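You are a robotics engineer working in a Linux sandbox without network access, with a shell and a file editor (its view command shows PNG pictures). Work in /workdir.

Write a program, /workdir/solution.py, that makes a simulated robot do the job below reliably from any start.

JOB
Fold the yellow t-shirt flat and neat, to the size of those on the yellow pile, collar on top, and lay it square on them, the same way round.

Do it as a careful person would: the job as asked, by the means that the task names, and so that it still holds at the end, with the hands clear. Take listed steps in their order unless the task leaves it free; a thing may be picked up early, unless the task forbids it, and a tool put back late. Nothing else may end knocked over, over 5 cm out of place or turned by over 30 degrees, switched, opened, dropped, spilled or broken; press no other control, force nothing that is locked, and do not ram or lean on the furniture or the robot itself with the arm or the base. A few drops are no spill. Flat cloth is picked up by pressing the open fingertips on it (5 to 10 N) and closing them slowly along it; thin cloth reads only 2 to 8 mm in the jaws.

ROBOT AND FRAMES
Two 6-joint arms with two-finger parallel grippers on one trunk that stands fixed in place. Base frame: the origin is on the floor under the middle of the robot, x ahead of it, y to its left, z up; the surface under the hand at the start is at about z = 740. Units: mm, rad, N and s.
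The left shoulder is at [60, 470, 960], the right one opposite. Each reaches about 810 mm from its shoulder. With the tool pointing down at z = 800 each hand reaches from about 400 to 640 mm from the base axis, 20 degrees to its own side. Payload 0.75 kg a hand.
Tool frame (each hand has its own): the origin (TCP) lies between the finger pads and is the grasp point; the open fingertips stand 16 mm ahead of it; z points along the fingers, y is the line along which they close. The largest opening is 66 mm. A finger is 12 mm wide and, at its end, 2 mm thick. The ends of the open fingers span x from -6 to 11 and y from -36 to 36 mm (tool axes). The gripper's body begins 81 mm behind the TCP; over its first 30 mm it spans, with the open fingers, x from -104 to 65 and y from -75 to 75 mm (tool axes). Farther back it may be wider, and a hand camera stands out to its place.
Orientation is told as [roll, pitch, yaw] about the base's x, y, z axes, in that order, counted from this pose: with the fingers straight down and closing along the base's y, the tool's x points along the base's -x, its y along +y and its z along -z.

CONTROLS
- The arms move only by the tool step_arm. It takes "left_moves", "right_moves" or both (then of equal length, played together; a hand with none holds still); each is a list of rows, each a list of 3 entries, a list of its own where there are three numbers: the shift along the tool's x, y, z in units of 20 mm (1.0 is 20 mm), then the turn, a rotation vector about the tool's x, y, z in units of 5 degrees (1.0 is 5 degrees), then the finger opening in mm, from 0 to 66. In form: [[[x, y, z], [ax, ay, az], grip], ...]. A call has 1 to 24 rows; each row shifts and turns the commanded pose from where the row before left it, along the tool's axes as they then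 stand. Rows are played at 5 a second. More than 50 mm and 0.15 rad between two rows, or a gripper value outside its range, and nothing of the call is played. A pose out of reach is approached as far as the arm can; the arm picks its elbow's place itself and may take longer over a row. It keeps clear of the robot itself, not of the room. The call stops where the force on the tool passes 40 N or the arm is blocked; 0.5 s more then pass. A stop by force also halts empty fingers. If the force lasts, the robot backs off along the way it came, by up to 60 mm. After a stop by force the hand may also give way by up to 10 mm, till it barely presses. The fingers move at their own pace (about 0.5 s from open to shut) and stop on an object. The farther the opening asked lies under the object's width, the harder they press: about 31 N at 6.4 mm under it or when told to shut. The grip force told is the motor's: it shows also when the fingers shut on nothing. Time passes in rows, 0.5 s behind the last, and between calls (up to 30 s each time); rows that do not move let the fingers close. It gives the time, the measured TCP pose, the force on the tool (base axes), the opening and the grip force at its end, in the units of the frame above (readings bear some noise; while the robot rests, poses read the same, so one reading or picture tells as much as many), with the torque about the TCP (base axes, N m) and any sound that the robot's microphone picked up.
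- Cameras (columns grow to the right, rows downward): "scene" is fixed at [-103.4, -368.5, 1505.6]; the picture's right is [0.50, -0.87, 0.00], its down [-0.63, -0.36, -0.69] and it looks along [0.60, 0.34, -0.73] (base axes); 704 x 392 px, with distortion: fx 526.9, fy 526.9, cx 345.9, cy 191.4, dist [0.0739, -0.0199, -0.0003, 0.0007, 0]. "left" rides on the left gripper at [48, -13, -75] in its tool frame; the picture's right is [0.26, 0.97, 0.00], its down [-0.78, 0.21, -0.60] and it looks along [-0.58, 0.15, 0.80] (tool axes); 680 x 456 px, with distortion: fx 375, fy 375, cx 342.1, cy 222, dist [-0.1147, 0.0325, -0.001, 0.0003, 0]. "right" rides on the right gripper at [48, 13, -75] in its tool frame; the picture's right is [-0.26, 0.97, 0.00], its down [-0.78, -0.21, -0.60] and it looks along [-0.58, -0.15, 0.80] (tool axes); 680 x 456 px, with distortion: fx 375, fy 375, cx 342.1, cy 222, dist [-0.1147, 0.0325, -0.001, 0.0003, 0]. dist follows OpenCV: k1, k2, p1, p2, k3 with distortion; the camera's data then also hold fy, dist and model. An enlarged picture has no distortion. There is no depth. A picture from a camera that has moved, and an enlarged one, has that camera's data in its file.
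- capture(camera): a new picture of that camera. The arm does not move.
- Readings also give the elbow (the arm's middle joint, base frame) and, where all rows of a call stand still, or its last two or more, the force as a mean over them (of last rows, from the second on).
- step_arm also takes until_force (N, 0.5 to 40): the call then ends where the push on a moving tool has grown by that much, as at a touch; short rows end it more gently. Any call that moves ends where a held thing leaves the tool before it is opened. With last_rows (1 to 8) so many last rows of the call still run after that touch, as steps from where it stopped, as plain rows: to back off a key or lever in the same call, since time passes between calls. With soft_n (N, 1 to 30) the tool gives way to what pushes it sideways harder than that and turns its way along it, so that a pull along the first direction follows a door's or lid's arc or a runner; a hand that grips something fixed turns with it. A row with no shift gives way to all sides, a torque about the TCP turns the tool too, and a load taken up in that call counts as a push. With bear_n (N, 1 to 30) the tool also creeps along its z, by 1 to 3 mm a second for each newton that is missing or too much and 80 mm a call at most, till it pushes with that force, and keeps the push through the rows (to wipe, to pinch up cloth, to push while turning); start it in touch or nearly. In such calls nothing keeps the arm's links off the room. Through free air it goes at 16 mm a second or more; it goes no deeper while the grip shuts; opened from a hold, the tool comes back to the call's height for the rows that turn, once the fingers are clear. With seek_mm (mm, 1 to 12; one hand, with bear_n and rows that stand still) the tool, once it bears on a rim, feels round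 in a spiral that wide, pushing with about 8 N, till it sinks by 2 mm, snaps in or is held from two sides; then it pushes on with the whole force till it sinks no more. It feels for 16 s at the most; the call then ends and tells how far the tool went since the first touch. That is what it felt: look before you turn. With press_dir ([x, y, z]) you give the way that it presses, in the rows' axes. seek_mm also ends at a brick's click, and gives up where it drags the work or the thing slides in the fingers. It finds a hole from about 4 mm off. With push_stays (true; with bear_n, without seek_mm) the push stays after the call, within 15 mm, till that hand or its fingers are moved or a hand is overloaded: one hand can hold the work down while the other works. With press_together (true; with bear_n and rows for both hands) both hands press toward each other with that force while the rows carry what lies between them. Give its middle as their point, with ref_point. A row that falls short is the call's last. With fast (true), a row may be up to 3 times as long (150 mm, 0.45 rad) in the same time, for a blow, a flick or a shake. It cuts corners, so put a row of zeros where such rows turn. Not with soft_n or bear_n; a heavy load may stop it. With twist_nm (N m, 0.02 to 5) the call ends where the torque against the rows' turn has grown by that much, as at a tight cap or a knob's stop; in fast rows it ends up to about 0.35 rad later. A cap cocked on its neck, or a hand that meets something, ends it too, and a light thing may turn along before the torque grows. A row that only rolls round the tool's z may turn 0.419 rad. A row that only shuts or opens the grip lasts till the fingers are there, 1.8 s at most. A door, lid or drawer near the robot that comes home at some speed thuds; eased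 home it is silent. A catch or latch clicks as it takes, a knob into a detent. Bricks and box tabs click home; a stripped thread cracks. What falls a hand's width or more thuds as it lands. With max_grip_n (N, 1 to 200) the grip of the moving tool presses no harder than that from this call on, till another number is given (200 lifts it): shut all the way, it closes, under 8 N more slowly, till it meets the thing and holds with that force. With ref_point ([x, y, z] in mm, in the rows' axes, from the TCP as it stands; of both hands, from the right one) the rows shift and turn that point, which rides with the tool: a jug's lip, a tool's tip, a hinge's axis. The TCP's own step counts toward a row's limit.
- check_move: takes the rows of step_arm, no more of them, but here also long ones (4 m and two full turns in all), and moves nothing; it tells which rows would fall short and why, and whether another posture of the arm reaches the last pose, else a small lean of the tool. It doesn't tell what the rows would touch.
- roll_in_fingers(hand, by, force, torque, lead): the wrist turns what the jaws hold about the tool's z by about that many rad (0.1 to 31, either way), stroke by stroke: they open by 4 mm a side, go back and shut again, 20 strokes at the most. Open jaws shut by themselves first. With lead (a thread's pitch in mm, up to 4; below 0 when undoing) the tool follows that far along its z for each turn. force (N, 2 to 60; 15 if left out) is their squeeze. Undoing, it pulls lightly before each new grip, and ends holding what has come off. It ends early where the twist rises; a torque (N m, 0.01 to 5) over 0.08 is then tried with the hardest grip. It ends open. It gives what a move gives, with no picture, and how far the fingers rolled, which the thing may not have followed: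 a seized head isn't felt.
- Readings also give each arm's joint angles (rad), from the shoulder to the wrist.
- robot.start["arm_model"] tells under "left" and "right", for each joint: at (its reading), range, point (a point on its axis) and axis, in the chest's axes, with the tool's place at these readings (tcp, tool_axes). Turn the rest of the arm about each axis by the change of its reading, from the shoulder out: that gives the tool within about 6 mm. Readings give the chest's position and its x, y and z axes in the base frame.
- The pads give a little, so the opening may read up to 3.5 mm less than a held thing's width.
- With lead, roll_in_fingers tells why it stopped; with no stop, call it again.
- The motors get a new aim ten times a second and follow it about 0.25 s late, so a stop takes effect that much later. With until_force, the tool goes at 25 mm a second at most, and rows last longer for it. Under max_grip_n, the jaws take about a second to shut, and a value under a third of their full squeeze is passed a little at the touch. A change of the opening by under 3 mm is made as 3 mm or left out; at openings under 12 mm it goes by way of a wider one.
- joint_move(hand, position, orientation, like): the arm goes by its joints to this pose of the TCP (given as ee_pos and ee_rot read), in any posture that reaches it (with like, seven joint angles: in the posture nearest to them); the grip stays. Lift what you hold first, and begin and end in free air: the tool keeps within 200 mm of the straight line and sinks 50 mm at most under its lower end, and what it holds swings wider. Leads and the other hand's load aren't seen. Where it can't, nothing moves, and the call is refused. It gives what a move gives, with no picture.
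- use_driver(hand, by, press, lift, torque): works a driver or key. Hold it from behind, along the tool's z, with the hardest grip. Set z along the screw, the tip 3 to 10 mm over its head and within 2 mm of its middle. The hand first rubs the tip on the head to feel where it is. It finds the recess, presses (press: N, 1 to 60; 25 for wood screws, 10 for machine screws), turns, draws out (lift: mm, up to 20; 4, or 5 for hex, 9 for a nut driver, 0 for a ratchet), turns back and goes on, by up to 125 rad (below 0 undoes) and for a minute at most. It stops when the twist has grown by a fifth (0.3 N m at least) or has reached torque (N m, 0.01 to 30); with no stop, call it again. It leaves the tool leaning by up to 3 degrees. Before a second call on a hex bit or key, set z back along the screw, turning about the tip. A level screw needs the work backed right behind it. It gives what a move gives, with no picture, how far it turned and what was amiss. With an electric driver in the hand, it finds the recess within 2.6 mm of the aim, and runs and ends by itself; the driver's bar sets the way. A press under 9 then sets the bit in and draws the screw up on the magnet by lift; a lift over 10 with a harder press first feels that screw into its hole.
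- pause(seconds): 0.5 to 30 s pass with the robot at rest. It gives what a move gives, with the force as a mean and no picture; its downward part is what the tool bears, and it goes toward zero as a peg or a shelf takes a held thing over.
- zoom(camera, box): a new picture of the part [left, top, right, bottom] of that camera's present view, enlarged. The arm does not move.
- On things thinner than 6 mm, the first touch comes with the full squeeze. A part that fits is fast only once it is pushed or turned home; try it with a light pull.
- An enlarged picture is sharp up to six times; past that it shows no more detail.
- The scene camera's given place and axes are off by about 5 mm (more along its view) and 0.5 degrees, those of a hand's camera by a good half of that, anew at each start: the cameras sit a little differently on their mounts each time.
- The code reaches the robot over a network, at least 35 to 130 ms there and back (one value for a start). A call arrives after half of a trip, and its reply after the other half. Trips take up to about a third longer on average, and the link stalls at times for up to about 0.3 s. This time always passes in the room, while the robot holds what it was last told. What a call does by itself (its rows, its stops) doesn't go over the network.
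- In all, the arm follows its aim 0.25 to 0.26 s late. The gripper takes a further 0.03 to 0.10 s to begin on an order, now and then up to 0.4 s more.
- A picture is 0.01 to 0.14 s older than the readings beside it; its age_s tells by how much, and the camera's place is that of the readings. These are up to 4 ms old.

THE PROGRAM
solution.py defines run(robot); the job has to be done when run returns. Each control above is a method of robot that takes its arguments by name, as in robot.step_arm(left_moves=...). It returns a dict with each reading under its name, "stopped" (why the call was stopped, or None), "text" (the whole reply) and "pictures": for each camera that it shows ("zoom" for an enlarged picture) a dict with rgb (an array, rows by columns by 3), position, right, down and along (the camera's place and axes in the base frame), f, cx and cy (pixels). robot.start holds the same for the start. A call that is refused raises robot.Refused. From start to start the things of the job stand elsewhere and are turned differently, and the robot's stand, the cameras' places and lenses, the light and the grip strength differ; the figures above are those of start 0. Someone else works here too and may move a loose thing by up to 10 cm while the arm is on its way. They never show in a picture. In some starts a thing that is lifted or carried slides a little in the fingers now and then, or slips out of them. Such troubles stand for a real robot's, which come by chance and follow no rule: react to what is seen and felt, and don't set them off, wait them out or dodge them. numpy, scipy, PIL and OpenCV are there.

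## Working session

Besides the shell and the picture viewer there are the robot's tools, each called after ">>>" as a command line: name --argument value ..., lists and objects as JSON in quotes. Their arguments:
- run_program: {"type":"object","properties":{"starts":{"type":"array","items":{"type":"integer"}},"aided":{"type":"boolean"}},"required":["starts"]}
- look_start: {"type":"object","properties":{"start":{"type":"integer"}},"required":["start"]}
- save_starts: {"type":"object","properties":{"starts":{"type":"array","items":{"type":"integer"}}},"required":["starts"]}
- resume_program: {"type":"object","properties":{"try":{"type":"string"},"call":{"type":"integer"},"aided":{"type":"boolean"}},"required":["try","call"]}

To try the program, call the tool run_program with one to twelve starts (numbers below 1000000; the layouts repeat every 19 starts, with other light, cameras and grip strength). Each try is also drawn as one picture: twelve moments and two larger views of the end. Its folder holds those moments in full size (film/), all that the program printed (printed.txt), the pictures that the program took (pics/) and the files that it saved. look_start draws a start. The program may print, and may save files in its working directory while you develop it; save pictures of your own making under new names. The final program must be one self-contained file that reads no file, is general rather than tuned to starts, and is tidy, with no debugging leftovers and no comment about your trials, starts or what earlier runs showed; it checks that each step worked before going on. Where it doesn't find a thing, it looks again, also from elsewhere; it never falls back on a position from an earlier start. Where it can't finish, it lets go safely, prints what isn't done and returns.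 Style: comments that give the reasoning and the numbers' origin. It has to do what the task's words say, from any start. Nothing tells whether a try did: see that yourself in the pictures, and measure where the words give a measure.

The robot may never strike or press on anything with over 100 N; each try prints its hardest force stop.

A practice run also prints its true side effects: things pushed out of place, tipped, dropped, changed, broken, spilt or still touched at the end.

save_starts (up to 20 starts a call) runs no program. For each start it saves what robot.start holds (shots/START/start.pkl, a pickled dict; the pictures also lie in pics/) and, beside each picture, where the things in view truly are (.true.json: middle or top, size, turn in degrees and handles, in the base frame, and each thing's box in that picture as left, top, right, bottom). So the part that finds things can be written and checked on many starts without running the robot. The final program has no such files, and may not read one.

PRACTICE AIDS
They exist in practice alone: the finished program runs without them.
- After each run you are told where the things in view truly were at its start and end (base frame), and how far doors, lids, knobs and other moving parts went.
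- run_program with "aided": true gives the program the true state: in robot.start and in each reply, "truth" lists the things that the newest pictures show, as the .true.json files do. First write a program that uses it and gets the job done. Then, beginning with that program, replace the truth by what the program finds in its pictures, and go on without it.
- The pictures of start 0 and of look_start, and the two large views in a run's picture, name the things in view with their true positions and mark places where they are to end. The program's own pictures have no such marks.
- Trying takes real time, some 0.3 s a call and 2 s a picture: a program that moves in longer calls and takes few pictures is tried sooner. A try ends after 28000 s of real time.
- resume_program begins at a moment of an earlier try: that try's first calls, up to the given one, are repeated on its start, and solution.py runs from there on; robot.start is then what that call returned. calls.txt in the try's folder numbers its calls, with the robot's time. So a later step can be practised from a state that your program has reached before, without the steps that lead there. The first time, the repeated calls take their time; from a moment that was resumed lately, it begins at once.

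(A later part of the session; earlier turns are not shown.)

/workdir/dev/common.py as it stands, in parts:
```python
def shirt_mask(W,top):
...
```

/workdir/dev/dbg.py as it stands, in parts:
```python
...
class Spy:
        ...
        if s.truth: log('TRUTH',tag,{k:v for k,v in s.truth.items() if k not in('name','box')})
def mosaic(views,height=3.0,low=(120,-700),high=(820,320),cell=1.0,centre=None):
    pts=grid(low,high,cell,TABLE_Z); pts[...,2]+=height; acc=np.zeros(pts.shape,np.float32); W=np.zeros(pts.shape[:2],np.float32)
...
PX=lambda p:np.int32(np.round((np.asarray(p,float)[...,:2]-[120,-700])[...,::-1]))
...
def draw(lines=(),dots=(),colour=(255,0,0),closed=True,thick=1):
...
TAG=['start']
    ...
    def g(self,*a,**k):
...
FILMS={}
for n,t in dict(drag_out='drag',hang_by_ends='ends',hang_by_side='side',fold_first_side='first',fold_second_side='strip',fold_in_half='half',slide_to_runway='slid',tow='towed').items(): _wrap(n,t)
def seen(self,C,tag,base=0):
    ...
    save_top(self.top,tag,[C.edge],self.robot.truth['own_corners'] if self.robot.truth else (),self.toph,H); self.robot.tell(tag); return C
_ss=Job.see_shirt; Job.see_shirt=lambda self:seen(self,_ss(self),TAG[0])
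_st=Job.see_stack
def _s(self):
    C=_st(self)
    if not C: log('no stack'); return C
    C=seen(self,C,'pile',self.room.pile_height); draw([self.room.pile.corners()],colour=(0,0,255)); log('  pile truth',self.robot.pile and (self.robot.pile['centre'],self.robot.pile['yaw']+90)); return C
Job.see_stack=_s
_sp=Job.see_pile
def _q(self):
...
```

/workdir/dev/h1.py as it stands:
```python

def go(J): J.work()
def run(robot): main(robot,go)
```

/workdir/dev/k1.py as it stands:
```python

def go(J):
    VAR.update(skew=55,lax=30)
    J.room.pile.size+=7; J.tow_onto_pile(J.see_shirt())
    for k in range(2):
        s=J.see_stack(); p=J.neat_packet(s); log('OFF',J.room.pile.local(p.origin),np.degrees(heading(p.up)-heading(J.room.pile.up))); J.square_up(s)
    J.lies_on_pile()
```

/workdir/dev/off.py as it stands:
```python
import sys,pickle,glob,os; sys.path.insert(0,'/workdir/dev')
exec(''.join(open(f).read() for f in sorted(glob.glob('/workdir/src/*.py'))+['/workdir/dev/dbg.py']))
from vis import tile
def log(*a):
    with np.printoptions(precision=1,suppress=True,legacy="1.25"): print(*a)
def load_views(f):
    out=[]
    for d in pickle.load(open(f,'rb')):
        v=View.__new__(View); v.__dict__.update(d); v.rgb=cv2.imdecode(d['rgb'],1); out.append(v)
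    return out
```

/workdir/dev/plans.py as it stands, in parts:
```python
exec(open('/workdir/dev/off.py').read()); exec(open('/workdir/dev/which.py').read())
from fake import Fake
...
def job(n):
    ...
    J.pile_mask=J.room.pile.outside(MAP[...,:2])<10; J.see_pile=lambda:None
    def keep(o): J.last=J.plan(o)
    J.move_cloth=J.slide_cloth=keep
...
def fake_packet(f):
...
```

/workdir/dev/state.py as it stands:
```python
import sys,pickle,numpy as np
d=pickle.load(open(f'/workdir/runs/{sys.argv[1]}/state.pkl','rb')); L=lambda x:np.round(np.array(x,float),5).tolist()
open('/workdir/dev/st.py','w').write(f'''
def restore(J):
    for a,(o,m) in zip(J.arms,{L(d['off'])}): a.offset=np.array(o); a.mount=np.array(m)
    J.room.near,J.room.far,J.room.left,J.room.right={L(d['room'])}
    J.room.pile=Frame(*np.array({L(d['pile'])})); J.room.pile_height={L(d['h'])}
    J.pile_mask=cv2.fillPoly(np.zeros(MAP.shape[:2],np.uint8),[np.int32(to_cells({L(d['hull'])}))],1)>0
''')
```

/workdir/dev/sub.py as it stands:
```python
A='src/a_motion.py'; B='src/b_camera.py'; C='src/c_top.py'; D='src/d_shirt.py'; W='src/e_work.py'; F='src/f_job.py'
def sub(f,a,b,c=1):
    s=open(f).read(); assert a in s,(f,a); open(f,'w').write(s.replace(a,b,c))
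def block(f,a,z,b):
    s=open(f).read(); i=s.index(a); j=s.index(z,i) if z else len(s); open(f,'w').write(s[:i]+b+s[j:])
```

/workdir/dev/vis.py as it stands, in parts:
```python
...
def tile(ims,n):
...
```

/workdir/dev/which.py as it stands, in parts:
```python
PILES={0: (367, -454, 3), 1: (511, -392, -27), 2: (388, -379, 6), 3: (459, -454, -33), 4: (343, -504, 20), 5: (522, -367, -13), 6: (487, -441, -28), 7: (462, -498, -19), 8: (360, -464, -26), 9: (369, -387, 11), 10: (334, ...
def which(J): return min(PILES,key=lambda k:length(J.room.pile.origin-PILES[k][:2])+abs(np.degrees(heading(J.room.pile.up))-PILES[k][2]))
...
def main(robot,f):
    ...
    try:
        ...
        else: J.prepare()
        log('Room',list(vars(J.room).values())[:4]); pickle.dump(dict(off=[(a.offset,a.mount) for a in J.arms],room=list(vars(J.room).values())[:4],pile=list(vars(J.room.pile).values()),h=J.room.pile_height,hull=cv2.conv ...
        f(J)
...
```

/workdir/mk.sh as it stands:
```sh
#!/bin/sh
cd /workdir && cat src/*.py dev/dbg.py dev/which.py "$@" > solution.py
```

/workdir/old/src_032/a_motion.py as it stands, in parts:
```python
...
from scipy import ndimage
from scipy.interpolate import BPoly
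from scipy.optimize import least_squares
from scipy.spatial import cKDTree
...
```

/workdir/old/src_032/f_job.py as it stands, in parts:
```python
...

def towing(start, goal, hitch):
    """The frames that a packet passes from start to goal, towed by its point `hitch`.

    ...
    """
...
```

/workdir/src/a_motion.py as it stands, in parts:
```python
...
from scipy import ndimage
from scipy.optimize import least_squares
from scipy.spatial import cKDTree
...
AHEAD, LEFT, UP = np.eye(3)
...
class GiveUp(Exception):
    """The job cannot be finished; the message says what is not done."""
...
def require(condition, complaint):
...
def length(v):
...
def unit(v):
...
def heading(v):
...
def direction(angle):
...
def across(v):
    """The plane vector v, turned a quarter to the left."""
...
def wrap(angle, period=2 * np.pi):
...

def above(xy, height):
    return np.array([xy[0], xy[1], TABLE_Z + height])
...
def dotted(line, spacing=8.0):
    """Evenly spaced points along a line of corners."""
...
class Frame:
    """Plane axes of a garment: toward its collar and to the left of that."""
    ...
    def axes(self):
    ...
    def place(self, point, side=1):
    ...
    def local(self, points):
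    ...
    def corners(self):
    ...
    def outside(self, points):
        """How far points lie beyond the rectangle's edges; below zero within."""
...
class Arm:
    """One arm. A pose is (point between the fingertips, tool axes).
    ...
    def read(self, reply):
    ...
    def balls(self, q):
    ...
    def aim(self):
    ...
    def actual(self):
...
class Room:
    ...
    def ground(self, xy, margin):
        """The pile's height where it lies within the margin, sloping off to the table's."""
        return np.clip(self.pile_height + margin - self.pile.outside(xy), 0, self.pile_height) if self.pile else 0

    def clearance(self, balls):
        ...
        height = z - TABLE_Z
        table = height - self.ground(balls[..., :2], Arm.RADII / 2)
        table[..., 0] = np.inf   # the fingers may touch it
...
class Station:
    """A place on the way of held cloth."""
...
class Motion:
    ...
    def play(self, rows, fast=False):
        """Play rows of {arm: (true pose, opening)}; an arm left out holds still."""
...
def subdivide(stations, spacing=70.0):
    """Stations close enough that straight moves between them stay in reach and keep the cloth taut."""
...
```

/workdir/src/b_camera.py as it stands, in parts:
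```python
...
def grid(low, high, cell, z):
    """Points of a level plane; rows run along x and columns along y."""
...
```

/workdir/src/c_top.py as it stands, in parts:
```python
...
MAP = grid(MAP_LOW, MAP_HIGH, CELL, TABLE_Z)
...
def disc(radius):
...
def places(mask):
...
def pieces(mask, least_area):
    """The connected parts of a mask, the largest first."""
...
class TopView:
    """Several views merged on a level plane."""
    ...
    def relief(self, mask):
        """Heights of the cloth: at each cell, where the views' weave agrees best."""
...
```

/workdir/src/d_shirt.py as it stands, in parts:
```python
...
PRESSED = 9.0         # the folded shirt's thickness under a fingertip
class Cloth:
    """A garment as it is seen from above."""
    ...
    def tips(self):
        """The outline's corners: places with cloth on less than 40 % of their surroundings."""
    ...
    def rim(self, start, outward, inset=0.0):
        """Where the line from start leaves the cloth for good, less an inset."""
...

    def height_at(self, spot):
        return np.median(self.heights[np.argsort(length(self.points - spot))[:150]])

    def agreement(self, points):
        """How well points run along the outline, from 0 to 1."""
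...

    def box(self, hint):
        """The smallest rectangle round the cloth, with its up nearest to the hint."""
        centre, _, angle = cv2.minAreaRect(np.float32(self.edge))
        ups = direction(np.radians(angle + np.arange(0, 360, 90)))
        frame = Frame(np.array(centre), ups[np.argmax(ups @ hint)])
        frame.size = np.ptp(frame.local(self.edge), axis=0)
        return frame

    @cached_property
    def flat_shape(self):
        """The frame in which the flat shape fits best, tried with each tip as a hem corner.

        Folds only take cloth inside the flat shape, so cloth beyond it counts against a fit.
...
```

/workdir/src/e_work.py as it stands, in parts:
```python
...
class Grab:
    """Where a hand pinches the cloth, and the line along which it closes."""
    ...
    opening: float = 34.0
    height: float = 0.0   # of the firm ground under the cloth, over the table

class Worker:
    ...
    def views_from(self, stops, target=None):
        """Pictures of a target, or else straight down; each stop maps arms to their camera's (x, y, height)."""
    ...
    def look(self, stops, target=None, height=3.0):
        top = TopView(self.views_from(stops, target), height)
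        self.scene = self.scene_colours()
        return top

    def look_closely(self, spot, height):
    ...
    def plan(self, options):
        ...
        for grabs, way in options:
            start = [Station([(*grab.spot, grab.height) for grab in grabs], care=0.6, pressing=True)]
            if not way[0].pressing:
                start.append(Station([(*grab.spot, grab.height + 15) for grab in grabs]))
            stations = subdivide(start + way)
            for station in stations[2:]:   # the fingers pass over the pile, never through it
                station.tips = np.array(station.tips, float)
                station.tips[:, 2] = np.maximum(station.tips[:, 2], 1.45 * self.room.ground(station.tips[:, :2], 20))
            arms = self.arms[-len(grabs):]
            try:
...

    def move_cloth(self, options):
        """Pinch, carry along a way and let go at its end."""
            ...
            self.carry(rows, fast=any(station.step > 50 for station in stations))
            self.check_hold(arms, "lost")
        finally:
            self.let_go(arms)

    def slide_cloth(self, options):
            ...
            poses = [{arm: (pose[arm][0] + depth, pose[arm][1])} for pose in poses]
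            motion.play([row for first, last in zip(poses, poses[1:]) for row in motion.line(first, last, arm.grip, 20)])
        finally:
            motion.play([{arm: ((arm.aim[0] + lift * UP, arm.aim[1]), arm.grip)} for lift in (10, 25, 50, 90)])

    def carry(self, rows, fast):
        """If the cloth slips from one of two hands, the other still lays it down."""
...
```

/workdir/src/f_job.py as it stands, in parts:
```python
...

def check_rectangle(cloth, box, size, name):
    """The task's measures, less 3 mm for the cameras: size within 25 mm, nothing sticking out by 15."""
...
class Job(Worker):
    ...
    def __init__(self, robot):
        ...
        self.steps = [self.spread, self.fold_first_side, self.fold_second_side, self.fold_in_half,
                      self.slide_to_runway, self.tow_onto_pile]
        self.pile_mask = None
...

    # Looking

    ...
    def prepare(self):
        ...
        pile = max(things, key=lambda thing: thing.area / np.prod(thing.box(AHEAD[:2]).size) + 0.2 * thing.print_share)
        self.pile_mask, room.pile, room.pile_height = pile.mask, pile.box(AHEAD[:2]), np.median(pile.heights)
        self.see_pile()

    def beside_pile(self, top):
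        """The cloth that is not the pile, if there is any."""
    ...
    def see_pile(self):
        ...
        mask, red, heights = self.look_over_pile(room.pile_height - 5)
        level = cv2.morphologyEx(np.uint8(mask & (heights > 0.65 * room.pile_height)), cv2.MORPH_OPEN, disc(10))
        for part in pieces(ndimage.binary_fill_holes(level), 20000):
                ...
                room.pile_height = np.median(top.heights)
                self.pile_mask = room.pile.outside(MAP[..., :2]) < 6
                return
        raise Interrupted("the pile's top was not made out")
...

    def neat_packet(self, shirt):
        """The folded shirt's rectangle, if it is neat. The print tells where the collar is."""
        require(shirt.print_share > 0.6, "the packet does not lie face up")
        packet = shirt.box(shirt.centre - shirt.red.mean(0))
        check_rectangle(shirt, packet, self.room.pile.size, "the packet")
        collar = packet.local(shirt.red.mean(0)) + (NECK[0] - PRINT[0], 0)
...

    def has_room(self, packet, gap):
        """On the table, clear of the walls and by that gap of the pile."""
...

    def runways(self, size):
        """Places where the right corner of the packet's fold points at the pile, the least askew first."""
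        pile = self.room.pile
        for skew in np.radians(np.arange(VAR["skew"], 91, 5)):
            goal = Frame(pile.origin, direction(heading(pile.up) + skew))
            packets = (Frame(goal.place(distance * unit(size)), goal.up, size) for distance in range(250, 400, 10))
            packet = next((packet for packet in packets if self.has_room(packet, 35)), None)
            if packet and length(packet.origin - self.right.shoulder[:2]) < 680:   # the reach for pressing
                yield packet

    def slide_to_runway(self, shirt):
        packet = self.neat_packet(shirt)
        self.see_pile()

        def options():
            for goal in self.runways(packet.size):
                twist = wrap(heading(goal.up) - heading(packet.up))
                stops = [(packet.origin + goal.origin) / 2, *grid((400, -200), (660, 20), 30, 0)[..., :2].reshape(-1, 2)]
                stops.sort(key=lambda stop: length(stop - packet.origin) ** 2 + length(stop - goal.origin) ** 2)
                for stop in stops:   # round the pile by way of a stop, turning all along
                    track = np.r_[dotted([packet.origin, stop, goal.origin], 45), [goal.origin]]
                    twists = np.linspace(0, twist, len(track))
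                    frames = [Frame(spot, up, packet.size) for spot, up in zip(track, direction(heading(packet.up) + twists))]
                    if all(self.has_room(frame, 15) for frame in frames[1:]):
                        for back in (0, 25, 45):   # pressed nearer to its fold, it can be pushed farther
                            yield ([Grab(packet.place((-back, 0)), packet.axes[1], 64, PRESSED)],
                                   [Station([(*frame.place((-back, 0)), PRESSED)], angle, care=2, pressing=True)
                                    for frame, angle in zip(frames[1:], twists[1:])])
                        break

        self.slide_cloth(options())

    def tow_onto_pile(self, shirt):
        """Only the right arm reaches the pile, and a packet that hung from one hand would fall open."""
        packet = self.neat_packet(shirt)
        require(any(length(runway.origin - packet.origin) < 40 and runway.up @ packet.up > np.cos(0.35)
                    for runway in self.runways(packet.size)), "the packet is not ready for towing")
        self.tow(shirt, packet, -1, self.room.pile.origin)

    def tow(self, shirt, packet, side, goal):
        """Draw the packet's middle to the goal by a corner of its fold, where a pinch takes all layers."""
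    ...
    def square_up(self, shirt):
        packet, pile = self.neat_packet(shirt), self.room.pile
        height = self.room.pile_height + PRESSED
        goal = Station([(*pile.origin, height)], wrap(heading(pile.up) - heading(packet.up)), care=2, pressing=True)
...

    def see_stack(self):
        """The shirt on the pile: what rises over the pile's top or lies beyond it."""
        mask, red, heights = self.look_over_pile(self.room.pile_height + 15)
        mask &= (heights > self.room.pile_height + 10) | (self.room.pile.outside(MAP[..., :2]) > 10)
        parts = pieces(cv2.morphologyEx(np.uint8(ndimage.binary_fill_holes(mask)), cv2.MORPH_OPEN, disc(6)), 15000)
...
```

View /workdir/pics/a.jpg

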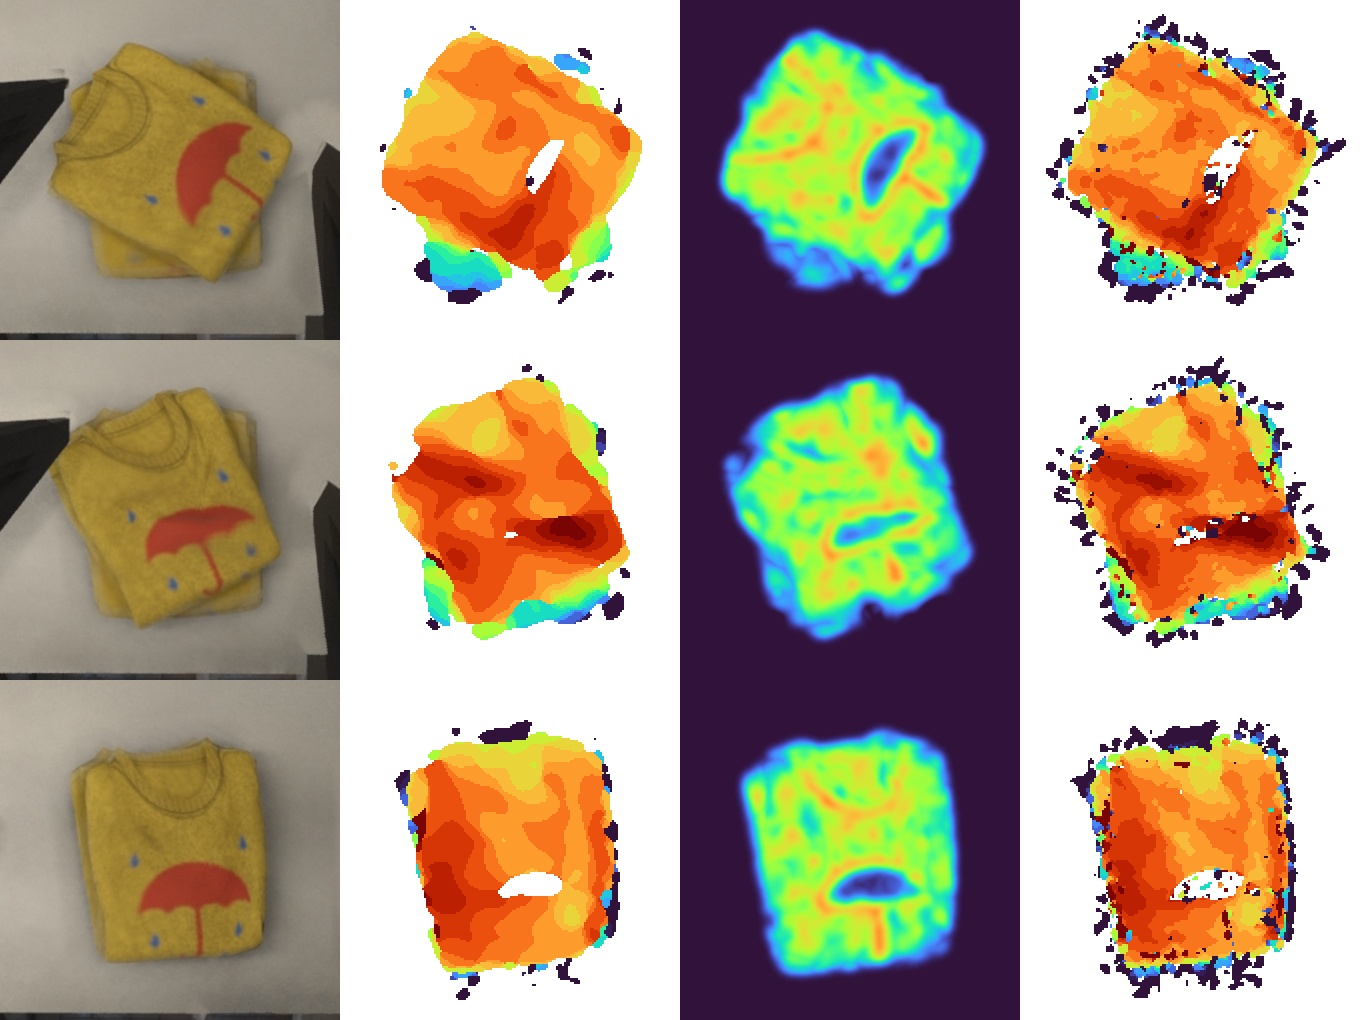

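```bash
cd /workdir && cat > /tmp/u.py <<'EOF'
exec(open('/workdir/dev/off.py').read())
ims=[]
pile=Frame(np.array([387.4,-379.5]),direction(np.radians(6.7)),np.array([224.7,190.1]))
def rbox(C,hint,p):
    ups=direction(heading(hint)+np.radians(np.arange(-45,135)))
    ext=np.ptp(np.percentile(C.points@ups.T,[p,100-p],axis=0),axis=0)
    return np.degrees(heading(ups[np.argmin(ext[:90]*ext[90:])]))
for f in ['034_start2/views02','034_start2/views03','034_start2/views04',sorted(glob.glob('/workdir/runs/032_start2/views*'))[-1][14:-4]]:
    views=load_views(f'/workdir/runs/{f}.pkl'); top=TopView(views,52); m=max(pieces(top.cloth,8000),key=lambda m:np.sum(m&(pile.outside(MAP[...,:2])<0))); H=top.relief(m)
    for th in (47,53,57):
        k=m&((H>th)|(pile.outside(MAP[...,:2])>14))
        k=pieces(cv2.morphologyEx(np.uint8(ndimage.binary_fill_holes(k)),cv2.MORPH_OPEN,disc(8)),1000)[0]; C=Cloth(k,top.red,H); h=C.centre-C.red.mean(0); b=C.box(h)
        log(f,th,np.degrees(heading(b.up)).round(),b.size,np.array([rbox(C,h,p) for p in (0.5,1,2,4)]))
        im=np.ascontiguousarray(mosaic(views,60)[...,::-1]); cv2.polylines(im,[PX(C.edge)],True,(255,0,0)); ims.append(im[98:438,150:490][::-1,::-1].copy())
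cv2.imwrite('/workdir/pics/a.jpg',tile([ims[3*i+j] for j in range(3) for i in range(4)],4))
EOF
python3 /tmp/u.py
```

```text
034_start2/views02 47 68.0 [219.6 206.5] [65.6 61.6 59.6 59.6]
034_start2/views02 53 67.0 [218.8 202.3] [63.5 61.5 59.5 59.5]
034_start2/views02 57 67.0 [218.8 200.9] [63.3 60.3 59.3 60.3]
034_start2/views03 47 20.0 [221.8 194.4] [22. 24. 26. 28.]
034_start2/views03 53 19.0 [215.7 193.7] [22.4 23.4 25.4 26.4]
034_start2/views03 57 26.0 [208.8 185.9] [25.1 26.1 27.1 29.1]
034_start2/views04 47 18.0 [220.1 194.2] [21.8 22.8 25.8 24.8]
034_start2/views04 53 23.0 [214.2 194.8] [23.9 23.9 24.9 27.9]
034_start2/views04 57 26.0 [208.2 188.9] [24.8 24.8 25.8 26.8]
032_start2/views03 47 7.0 [216.5 185.7] [6.3 7.3 5.3 3.3]
032_start2/views03 53 7.0 [216.5 185.7] [6.3 7.3 5.3 3.3]
032_start2/views03 57 4.0 [212.5 188.2] [5.7 6.7 5.7 2.7]
```

View /workdir/pics/a.jpg

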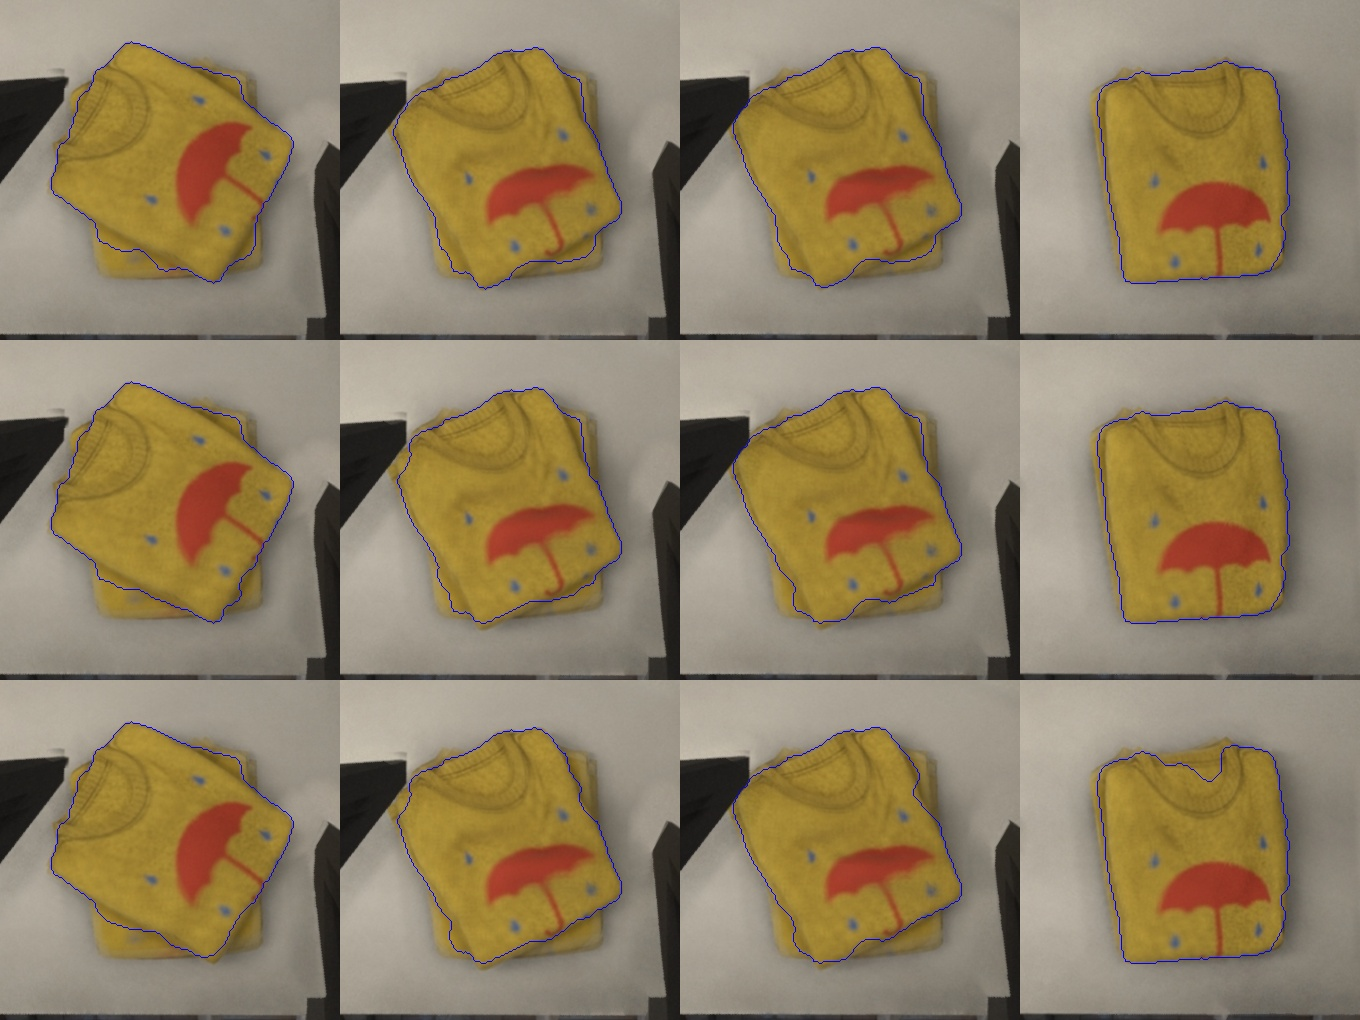

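```bash
cd /workdir && python3 - <<'EOF'
exec(open('dev/sub.py').read())
block(D,'    def box(','    @cached_property','''    def box(self, hint):
        """The rectangle round the cloth, with its up nearest to the hint.

        It is turned to fit the bulk of the cloth, so stray bits do not skew it.
        """
        ups = direction(heading(hint) + np.radians(np.arange(-45, 135)))
        extents = np.ptp(np.percentile(self.points @ ups.T, [2, 98], axis=0), axis=0)
        frame = Frame(self.centre, ups[np.argmin(extents[:90] * extents[90:])])
        low, high = np.percentile(frame.local(self.edge), [0, 100], axis=0)
        return Frame(frame.place((low + high) / 2), frame.up, high - low)

''')
block(D,'    def height_at(','    def agreement','')
sub(F,'heights > self.room.pile_height + 10) | (self.room.pile.outside(MAP[..., :2]) > 10)','heights > self.room.pile_height + 14) | (self.room.pile.outside(MAP[..., :2]) > 12)')
block(F,'        height = self.room.pile_height + PRESSED','    def see_stack','''        height = self.room.pile_height + PRESSED + 5
        twist = wrap(heading(pile.up) - heading(packet.up))
        way = [Station([(*pile.origin, height)], twist + np.sign(twist) * beyond, care=2, pressing=True)
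               for beyond in (0.35, 0.0)]
        self.slide_cloth([([Grab(packet.origin, packet.axes[1], 64, height)], way)])

''')
sub('dev/k1.py','J.tow_onto_pile(J.see_shirt())','')
sub('dev/k1.py','range(2)','range(1)')
EOF
./mk.sh dev/st.py dev/h1.py dev/k1.py
```

```text
(no output)
```

>>> resume_program --try "034_start2" --call 202 --aided true

```text
start 2: the program ran to its end; ended at 288 s after 24 calls; force stops 0; side effects: none; picture: runs/035_start2/film.png
truly, at the start (base frame, mm): yellow t-shirt middle [464.0, -106.0, 762.0], its own corners (two of the hem, then the upper outer ends) [[418.0, -136.0, 743.0], [467.0, -100.0, 742.0], [505.0, -163.0, 741.0], [404.0, 2.0, 742.0]], the middle of its top edge [505.0, -65.0, 742.0], 22% lying open; folded yellow t-shirt middle [388.0, -379.0, 771.0], turned -84.0 degrees
truly, at the end (base frame, mm): yellow t-shirt middle [391.0, -381.0, 794.0], its own corners (two of the hem, then the upper outer ends) [[462.0, -307.0, 791.0], [465.0, -316.0, 791.0], [404.0, -311.0, 797.0], [420.0, -408.0, 790.0]], the middle of its top edge [481.0, -333.0, 795.0], 25% lying open; folded yellow t-shirt middle [388.0, -379.0, 771.0], turned -84.0 degrees; folded yellow t-shirt middle [390.0, -384.0, 750.0], turned -86.0 degrees
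```

```bash
cd /workdir; cut -c1-220 runs/035_start2/log.txt | sed 's/| l at.*| r/| r/' | grep -v TRUTH | tail -n +6; python3 dev/show.py 035_start2 >/dev/null
```

```text
LOOK 1 pile area 0.28 print 1.07 H [23.3 28.  30.  32.5 36.7] call 9 middle [ 395.2 -381.3]
  pile truth ([388.0, -379.0, 771.0], 6.0)
  RECT the packet [ 396.1 -381.5] 60.0 [233.5 212. ] bulges [13.9 16.3 11.8] fill 0.78 lump 6.7 print [-152.8  -15. ]
OFF [ 7.9 -1.2] 51.73765148349901
  RECT the packet [ 396.1 -381.5] 60.0 [233.5 212. ] bulges [13.9 16.3 11.8] fill 0.78 lump 6.7 print [-152.8  -15. ]
  plan cost 0.35 cpu 0.1 [('r', 'off', 0.0, 'z0', array([0., 0.]), 'z1', array([0., 0.]))] to [[388, -381, 52]]
MOVE [('r', array([ 396.1, -381.5]), 150.0)]
  #10 rows 7 t 272.0 real 19 | r at [ 402 -387  880] err [ 6 -5 10] F [1 1 3] w 65.5
  #11 rows 2 t 273.0 real 20 | r at [ 404 -386  826] err [ 8 -5 11] F [1 0 2] w 65.5
  #13 rows 3 t 275.0 real 32 | r at [ 398 -383  792] err [10 -6 13] F [-2 -1 12] w 63.0
  #14 rows 15 t 278.6 real 65 | r at [ 400 -386  792] err [12 -4 11] F [5 2 8] w 62.3
  #15 rows 4 t 280.0 real 73 | r at [ 389 -388  869] err [ 1 -7 -2] F [ 0  1 -3] w 62.6
  #16 rows 9 t 282.4 real 74 | r at [ 450 -320 1081] err [-2 -3  1] F [-2 -2 -1] w 65.5
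  #18 rows 5 t 284.0 real 77 | r at [ 452 -436 1079] err [ 0 -3  3] F [7 2 2] w 65.5
  #20 rows 5 t 285.7 real 79 | r at [ 351 -436 1083] err [-1 -4  4] F [4 2 4] w 65.5
  #22 rows 6 t 287.6 real 82 | r at [ 348 -320 1084] err [-3 -3  2] F [-2 -4 -3] w 65.5
LOOK 2 pile area 0.26 print 0.84 H [21.2 27.8 31.  35.4 41.7] call 24 middle [ 396.9 -381.6]
  pile truth ([388.0, -379.0, 771.0], 6.0)
  RECT the packet [ 396.  -385.1] 30.0 [221.9 194.9] bulges [ 2.4  8.6 10.4] fill 0.84 lump 10.8 print [-144.3   -7.7]
  STACK off [ 7.2 -4.8] 22.5 corners 54.9
```

View /workdir/pics/a.jpg

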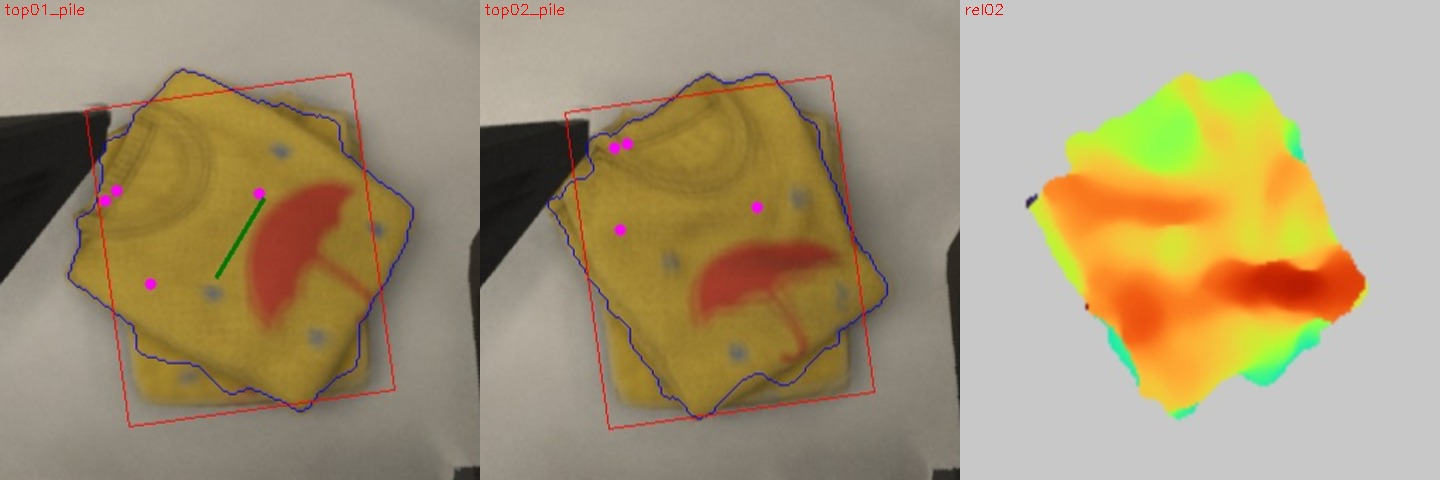

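```bash
cd /workdir && python3 - <<'EOF'
exec(open('dev/sub.py').read())
o=open('old/src_032/f_job.py').read()
sub(F,'def check_rectangle',o[o.index('def towing('):o.index('def check_rectangle')]+'''def hitches(size):
    """Points of a packet's right edge where a pinch takes all layers, each with its way outward.

    The surer one is the corner of the fold; the other keeps 40 mm from where the hem ends.
    """
    return [(-size / 2, unit([-1, -1])), (size / 2 * (1, -1) - (VAR["rs"], 0), unit([0, -1]))]


def check_rectangle''')
sub(A,'from scipy.optimize','from scipy.interpolate import BPoly\nfrom scipy.optimize')
sub(F,'skew=0)','rs=40, handicap=15, close=17)')
sub(A,'''def above(xy''','''def angle_from(first, second):
    return wrap(heading(second) - heading(first))


def above(xy''')
block(F,'    def runways(',None,'''    def runways(self, size):
        """Places from which a hitch leads the packet onto the pile, the straightest first."""
        pile = self.room.pile
        (corner, _), (side, _) = hitches(size)
        courses = [(bend, corner, bend) for bend in range(0, 46, 5)]
        courses += [(bend + VAR["handicap"], side, -bend) for bend in range(0, 46, 5)]
        for _, hitch, bend in sorted(courses, key=lambda course: course[0]):
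            up = direction(heading(pile.up) + np.radians(bend))
            bearing = direction(heading(pile.way(-hitch)) + 0.45 * np.radians(bend))
            packets = (Frame(pile.origin + distance * bearing, up, size) for distance in range(250, 400, 10))
            packet = next((packet for packet in packets if self.has_room(packet, 35)), None)
            if packet and length(packet.origin - self.right.shoulder[:2]) < 690:   # the reach for pressing
                yield packet

    def slide_to_runway(self, shirt):
        packet = self.neat_packet(shirt)
        require(self.lies_apart(shirt), "the packet has stopped on the pile's edge")
        self.see_pile()

        def options():
            for goal in self.runways(packet.size):
                stops = [(packet.origin + goal.origin) / 2, *grid((400, -200), (660, 20), 30, 0)[..., :2].reshape(-1, 2)]
                stops.sort(key=lambda stop: length(stop - packet.origin) ** 2 + length(stop - goal.origin) ** 2)
                for stop in stops:   # round the pile by way of a stop, turning all along
                    track = np.r_[dotted([packet.origin, stop, goal.origin], 45), [goal.origin]]
                    twists = np.linspace(0, angle_from(packet.up, goal.up), len(track))
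                    frames = [Frame(spot, up, packet.size) for spot, up in zip(track, direction(heading(packet.up) + twists))]
                    if all(self.has_room(frame, 15) for frame in frames[1:]):
                        for back in (0, 25, 45):   # pressed nearer to its fold, it can be pushed farther
                            yield ([Grab(packet.place((-back, 0)), packet.axes[1], 64, PRESSED)],
                                   [Station([(*frame.place((-back, 0)), PRESSED)], angle, care=2, pressing=True)
                                    for frame, angle in zip(frames[1:], twists[1:])])
                        break

        self.slide_cloth(options())

    def tow_onto_pile(self, shirt):
        """Only the right arm reaches the pile, and a packet that hung from one hand would fall open."""
        if self.lies_apart(shirt):
            packet = self.neat_packet(shirt)
            self.see_pile()
        else:   # it has slipped from the fingers on the way up
            packet = self.rough_packet(shirt)
        pile = self.room.pile
        course = pile.origin - packet.origin
        hitch, outward = max(hitches(packet.size), key=lambda hitch: unit(packet.way(hitch[0])) @ course)
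        require(50 < length(course) < 430 and all(abs(angle_from(frame.way(hitch), course)) < 0.6
                                                  for frame in (packet, pile)), "the packet does not point at the pile")
        outward = packet.way(outward)
        spot = shirt.rim(packet.place(hitch), outward, 17)
        hitch = packet.local(spot)
        frames = towing(packet, pile, hitch)[1:]
        spots = np.array([frame.place(hitch) for frame in frames])
        # The hitch rides 75 mm over the pile, so that the edges beside it clear the pile's.
        heights = np.minimum(self.room.ground(spot, 0) + 20 + 1.5 * length(spots - spot),
                             self.room.pile_height + np.minimum(20 + 0.6 * length(spots - spots[-1]), 75))
        draw([spots], closed=False)
        way = [Station([(*place, height)], angle_from(packet.up, frame.up), step=22)
               for frame, place, height in zip(frames, spots, heights)]
        self.move_cloth([([Grab(spot, outward, 52, PRESSED - 3)], way)], exact=True)

    def square_up(self, shirt):
        """Draw the packet into line by its leading part; twisted about its middle, it would wrinkle."""
        packet, pile = self.rough_packet(shirt), self.room.pile
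        shift, twist = pile.origin - packet.origin, angle_from(packet.up, pile.up)
        require(length(shift) < 60 and abs(twist) < 0.5, "the packet has not arrived on the pile")
        # A pull turns it by (shift) x (lever) / (radius of gyration) squared.
        lever = np.clip(twist * (packet.size @ packet.size / 12) / max(length(shift), 1), -70, 70)
        point = packet.local(packet.origin + Frame(0, unit(shift)).way((np.sqrt(75 ** 2 - lever ** 2), -lever)))
        grab = Grab(packet.place(point), unit(across(packet.way(point))), 50, PRESSED)
        goal = Station([(*pile.place(point), self.room.ground(pile.origin, 0) + PRESSED)], twist, care=2, pressing=True)
        self.slide_cloth([([grab], [goal])])

    def lies_on_pile(self, shirt, tolerance):
        pile = self.room.pile
        if length(shirt.centre - pile.origin) > 50:
            return False
        try:
            packet = self.neat_packet(shirt)
        except Untidy:
            return False
        miss = np.abs(pile.local(packet.corners()) - pile.local(pile.corners())).max()
        log("  STACK off", pile.local(packet.origin), np.degrees(angle_from(pile.up, packet.up)).round(1), "corners", miss.round(1))
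        return miss < tolerance
''')
sub(F,'''    def neat_packet(self, shirt):
        """The folded shirt's rectangle, if it is neat. The print tells where the collar is."""
        require(shirt.print_share > 0.6, "the packet does not lie face up")
        packet = shirt.box(shirt.centre - shirt.red.mean(0))
''','''    def rough_packet(self, shirt):
        """The folded shirt's rectangle. The print tells where the collar is."""
        require(shirt.print_share > 0.6, "the packet does not lie face up")
        packet = shirt.box(shirt.centre - shirt.red.mean(0))
        require(np.all(np.abs(packet.size - self.room.pile.size) < 45), "the packet has lost its shape")
        return packet

    def neat_packet(self, shirt):
        packet = self.rough_packet(shirt)
''')
sub(F,'''    def has_room(''','''    def lies_apart(self, shirt):
        return self.room.pile.outside(shirt.edge).min() > 0

    def has_room(''')
block(F,'    def beside_pile(','        level = cv2.morph','''    def shirt_mask(self, top):
        """The cloth that holds the shirt, if any, and whether the pile is a part of it."""
        footprint = self.room.pile.outside(MAP[..., :2]) < 0
        things = [(mask, np.mean(mask[footprint]) > 0.1) for mask in self.yellow_things(top)]
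        return min(things, key=lambda thing: thing[1], default=(None, False))

    def see_shirt(self):
        for stops in (self.table_stops, self.more_stops + self.table_stops):
            top = self.look(stops)
            self.scene = self.scene_colours()
            mask, joined = self.shirt_mask(top)
            x, y = self.room.pile.origin if mask is None else places(mask).mean(0)
            if joined or x > 540 or y < -200:   # at the rim of those views
                top = self.look_closely((x, y), 10)
                mask, joined = self.shirt_mask(top)
            if joined:
                shirt = self.over_pile(TopView(top.views, self.room.pile_height + 15))
            else:
                shirt = None if mask is None else Cloth(mask, top.red, top.relief(mask))
            if shirt:
                return shirt
        raise GiveUp("the shirt is no longer to be seen; it is not folded and on the pile")

    def over_pile(self, top):
        """The shirt where it touches the pile: what rises over the pile's top or lies beyond it."""
        mask = np.any(self.yellow_things(top), axis=0)
        heights = top.relief(mask)
        mask &= (heights > self.room.pile_height + 14) | (self.room.pile.outside(MAP[..., :2]) > 12)
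        parts = pieces(cv2.morphologyEx(np.uint8(ndimage.binary_fill_holes(mask)), cv2.MORPH_OPEN, disc(8)), 12000)
        return Cloth(parts[0], top.red, heights) if parts else None

    def see_pile(self):
        """Measure the pile's top shirt. Its print lies toward the end without the collar."""
        room = self.room
        top = self.look_closely(room.pile.origin, room.pile_height - 5)
        footprint = room.pile.outside(MAP[..., :2]) < 0
        mask = max(self.yellow_things(top), key=lambda mask: mask[footprint].sum(), default=footprint)
        red, heights = top.red, top.relief(mask)
''')
sub(F,'''                self.pile_mask = room.pile.outside(MAP[..., :2]) < 6
''','')
sub(F,'self.pile_mask, room.pile, room.pile_height = pile.mask, ','room.pile, room.pile_height = ')
block(F,'                      self.slide_to_runway, self.tow_onto_pile]','    # Looking','''                      self.slide_to_runway, self.tow_onto_pile, self.square_up]
        self.blind_moves = self.side_moves = 0

    def work(self, due=1, moves=50):
        """Look, and take the step that is due or else the last one before it that fits."""
        tried = []
        for _ in range(moves):
            shirt = self.see_shirt()
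            # Aim well within the task's 25 mm, but do not pull the shirt about for the last few.
            if self.lies_on_pile(shirt, (VAR["close"], 20, 23, 25)[tried[-3:].count(self.square_up)]):
                return
            for step in self.steps[due::-1]:
                try:
                    require(step == self.spread or tried[-3:] != [step] * 3, "three tries of this step were in vain")
                    step(shirt)
                except (Untidy, Unreachable) as trouble:
                    log("  NOT", step.__name__, trouble)
                    if self.steps.index(step) == due > 1:
                        print(f"Going back: {trouble}.")
                    continue
                except Interrupted as trouble:
                    print(f"Looking again: {trouble}.")
                break
            log("  DID", step.__name__)
            tried.append(step)
            due = self.steps.index(step) + 1
        raise GiveUp("the shirt does not lie neatly folded on the pile")

''')
sub(W,'''        top = TopView(self.views_from(stops, target), height)
        self.scene = self.scene_colours()
        return top
''','''        return TopView(self.views_from(stops, target), height)
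''')
sub(W,'''    height: float = 0.0   # of the firm ground under the cloth, over the table''','''    thickness: float = 0.0   # of the cloth under the fingertips, where it has many layers''')
sub(W,'''            start = [Station([(*grab.spot, grab.height) for grab in grabs], care=0.6, pressing=True)]
            if not way[0].pressing:
                start.append(Station([(*grab.spot, grab.height + 15) for grab in grabs]))
            stations = subdivide(start + way)
            for station in stations[2:]:   # the fingers pass over the pile, never through it
                station.tips = np.array(station.tips, float)
                station.tips[:, 2] = np.maximum(station.tips[:, 2], 1.45 * self.room.ground(station.tips[:, :2], 20))
''','''            tips = np.array([(*grab.spot, self.room.ground(grab.spot, grab.opening / 2) + grab.thickness) for grab in grabs])
            start = [Station(tips, care=0.6, pressing=True)]
            stations = subdivide(start + ([] if way[0].pressing else [Station(tips + 15 * UP)]) + way)
            for station in stations:
                if not station.pressing:   # the fingers pass over the pile, never through it
                    station.tips = np.array(station.tips, float)
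                    station.tips[:, 2] = np.maximum(station.tips[:, 2], 1.3 * self.room.ground(station.tips[:, :2], 35))
''')
sub(A,'''        """The pile's height where it lies within the margin, sloping off to the table's."""
        return np.clip(self.pile_height + margin - self.pile.outside(xy), 0, self.pile_height) if self.pile else 0
''','''        """The pile's height where it lies within the margin, else zero. It feels 5 mm higher than it looks."""
        return (self.pile_height + 5) * (self.pile.outside(xy) < margin) if self.pile else 0
''')
sub(A,'self.ground(balls[..., :2], Arm.RADII / 2)','self.ground(balls[..., :2], Arm.RADII)')
sub(W,'def move_cloth(self, options):','def move_cloth(self, options, exact=False):')
sub(W,'''            self.check_hold(arms, "lost")
''','''            self.check_hold(arms, "lost")
            if exact:
                self.home_in(poses[-1])
''')
sub(W,'''arm.grip, 20)])
''','''arm.grip, 20)])
            self.home_in(poses[-1])
''')
sub(W,'''    def carry(''','''    def home_in(self, poses):
        """Make up for what friction has held back along the table, by 12 mm at a time."""
        for arm, (tip, _) in list(poses.items()) * 2:
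            miss = np.clip(tip - arm.actual[0], -12, 12) * (1, 1, 0)
            if length(miss) > 4:
                self.motion.play([{arm: ((arm.aim[0] + miss, arm.aim[1]), arm.grip)}])

    def carry(''')
# dbg
G='dev/dbg.py'
sub(G,"tow='towed'","tow_onto_pile='towed',square_up='squared'")
block(G,'_ss=Job.see_shirt','_sp=Job.see_pile','''_ss=Job.see_shirt
def _s(self):
    C=_ss(self)
    if self.lies_apart(C): return seen(self,C,TAG[0])
    self.toph=60; seen(self,C,TAG[0],self.room.pile_height+5); draw([self.room.pile.corners()],colour=(0,0,255)); log('  pile truth',self.robot.pile and (self.robot.pile['centre'],self.robot.pile['yaw']+90)); return C
Job.see_shirt=_s
''')
sub(G,"high=(820,320)","high=(820,320)")
sub('dev/which.py',",hull=cv2.convexHull(np.float32(places(J.pile_mask)))[:,0]","")
s=open('dev/state.py').read(); i=s.index('    J.pile_mask'); open('dev/state.py','w').write(s[:i]+"''')\n")
EOF
cat > /tmp/t.py <<'EOF'
exec(open('/workdir/dev/plans.py').read())
_log=log; log=lambda *a:_log(*a[:2]) if a[0].startswith('  unre') else OUT.append(a[0][11:16]) if a[0].startswith('  plan') else None
for n in range(19):
    J=job(n); OUT=[]
    try:
        p=Frame(np.array([350.,-90]),-LEFT[:2],np.array([222.,184])); J.slide_to_runway(fake_packet(p)); st=J.last[1]
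        up=direction(-np.pi/2+st[-1].twist); back=length(np.array(st[0].tips[0][:2])-p.origin); g=Frame(st[-1].tips[0][:2]+back*up,up,p.size)
        print(n,'runway',g.origin.round(),'bend',round(np.degrees(heading(up))-PILES[n][2]),'back',round(back),end=' ')
        J.tow_onto_pile(fake_packet(g)); print('hitch',g.local(J.last[1][0].tips[0][:2]).round(),'twists',np.degrees([s.twist for s in J.last[1]][2::2]).round(),end=' ')
        P=J.room.pile
        for a in range(4): J.square_up(fake_packet(Frame(P.origin+15*direction(a*1.57),direction(heading(P.up)+.1),p.size)))
        print(OUT[:2])
    except Exception as e: print(n,repr(e))
EOF
sed -i 's/def keep(o):/def keep(o,**k):/' dev/plans.py; python3 /tmp/t.py
```

```text
0 runway [ 617. -224.] bend 2 back 0 hitch [-100.  -75.] twists [0. 1. 1. 1. 1. 1.] [' 0.52', ' 0.17']
1 runway [ 456. -107.] bend 2 back 0 hitch [ 71. -74.] twists [ -4. -10. -12. -12.  -8.  -3.] [' 0.35', ' 0.10']
2 runway [ 626. -136.] bend 2 back 0 hitch [-100.  -75.] twists [0. 1. 1. 1. 1. 0.] [' 1.30', ' 0.18']
3 runway [ 434. -165.] bend 2 back 0 hitch [ 71. -75.] twists [ -4. -10. -12. -11.  -8.  -3.] [' 0.28', ' 0.11']
4 runway [ 515. -211.] bend 2 back 0 hitch [-101.  -76.] twists [0. 1. 1. 1. 1. 0.] [' 0.57', ' 0.20']
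5 runway [ 400. -104.] bend 2 back 0 hitch [ 77. -75.] twists [ -4. -10. -13. -13. -10.  -6.] [' 0.37', ' 0.09']
6 runway [ 437. -155.] bend 2 back 0 hitch [ 71. -74.] twists [ -4. -10. -12. -11.  -8.  -3.] [' 0.31', ' 0.10']
7 runway [ 368. -224.] bend 2 back 0 hitch [ 71. -75.] twists [ -4. -10. -12. -11.  -8.  -3.] [' 0.37', ' 0.12']
8 runway [ 300. -180.] bend 2 back 0 hitch [ 71. -75.] twists [ -4. -10. -13. -12.  -8.  -3.] [' 0.28', ' 0.20']
9 runway [ 584. -124.] bend 2 back 0 hitch [-100.  -75.] twists [0. 1. 1. 1. 1. 0.] [' 0.79', ' 0.17']
10 runway [ 576. -250.] bend 2 back 0 hitch [-101.  -76.] twists [0. 1. 1. 1. 0. 0.] [' 0.42', ' 0.22']
11 runway [ 566. -281.] bend 2 back 0 hitch [-101.  -76.] twists [0. 1. 1. 1. 1. 0.] [' 0.42', ' 0.24']
12 runway [ 459. -120.] bend 2 back 0 hitch [-100.  -76.] twists [0. 1. 1. 1. 1. 0.] [' 0.47', ' 0.19']
13 runway [ 398. -154.] bend 2 back 0 hitch [ 71. -75.] twists [ -4. -10. -12. -11.  -8.  -3.] [' 0.42', ' 0.11']
14 runway [ 651. -217.] bend 2 back 0 hitch [-93. -82.] twists [-1. -2. -3. -3. -4. -4.] [' 0.81', ' 0.16']
15 runway [ 382. -172.] bend -18 back 0 hitch [ 71. -75.] twists [ -5. -11. -11.  -6.   3.  14.] [' 0.33', ' 0.20']
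16 runway [ 654. -249.] bend 2 back 0 hitch [-94. -82.] twists [-1. -2. -3. -3. -4. -4.] [' 0.73', ' 0.16']
17 runway [ 355. -184.] bend 2 back 0 hitch [ 76. -74.] twists [ -4.  -9. -12. -12. -10.  -6.] [' 0.44', ' 0.10']
18 runway [602. -62.] bend 47 back 0 hitch [-93. -81.] twists [ -0.  -3.  -9. -19. -31. -43.] [' 2.34', ' 0.37']
```

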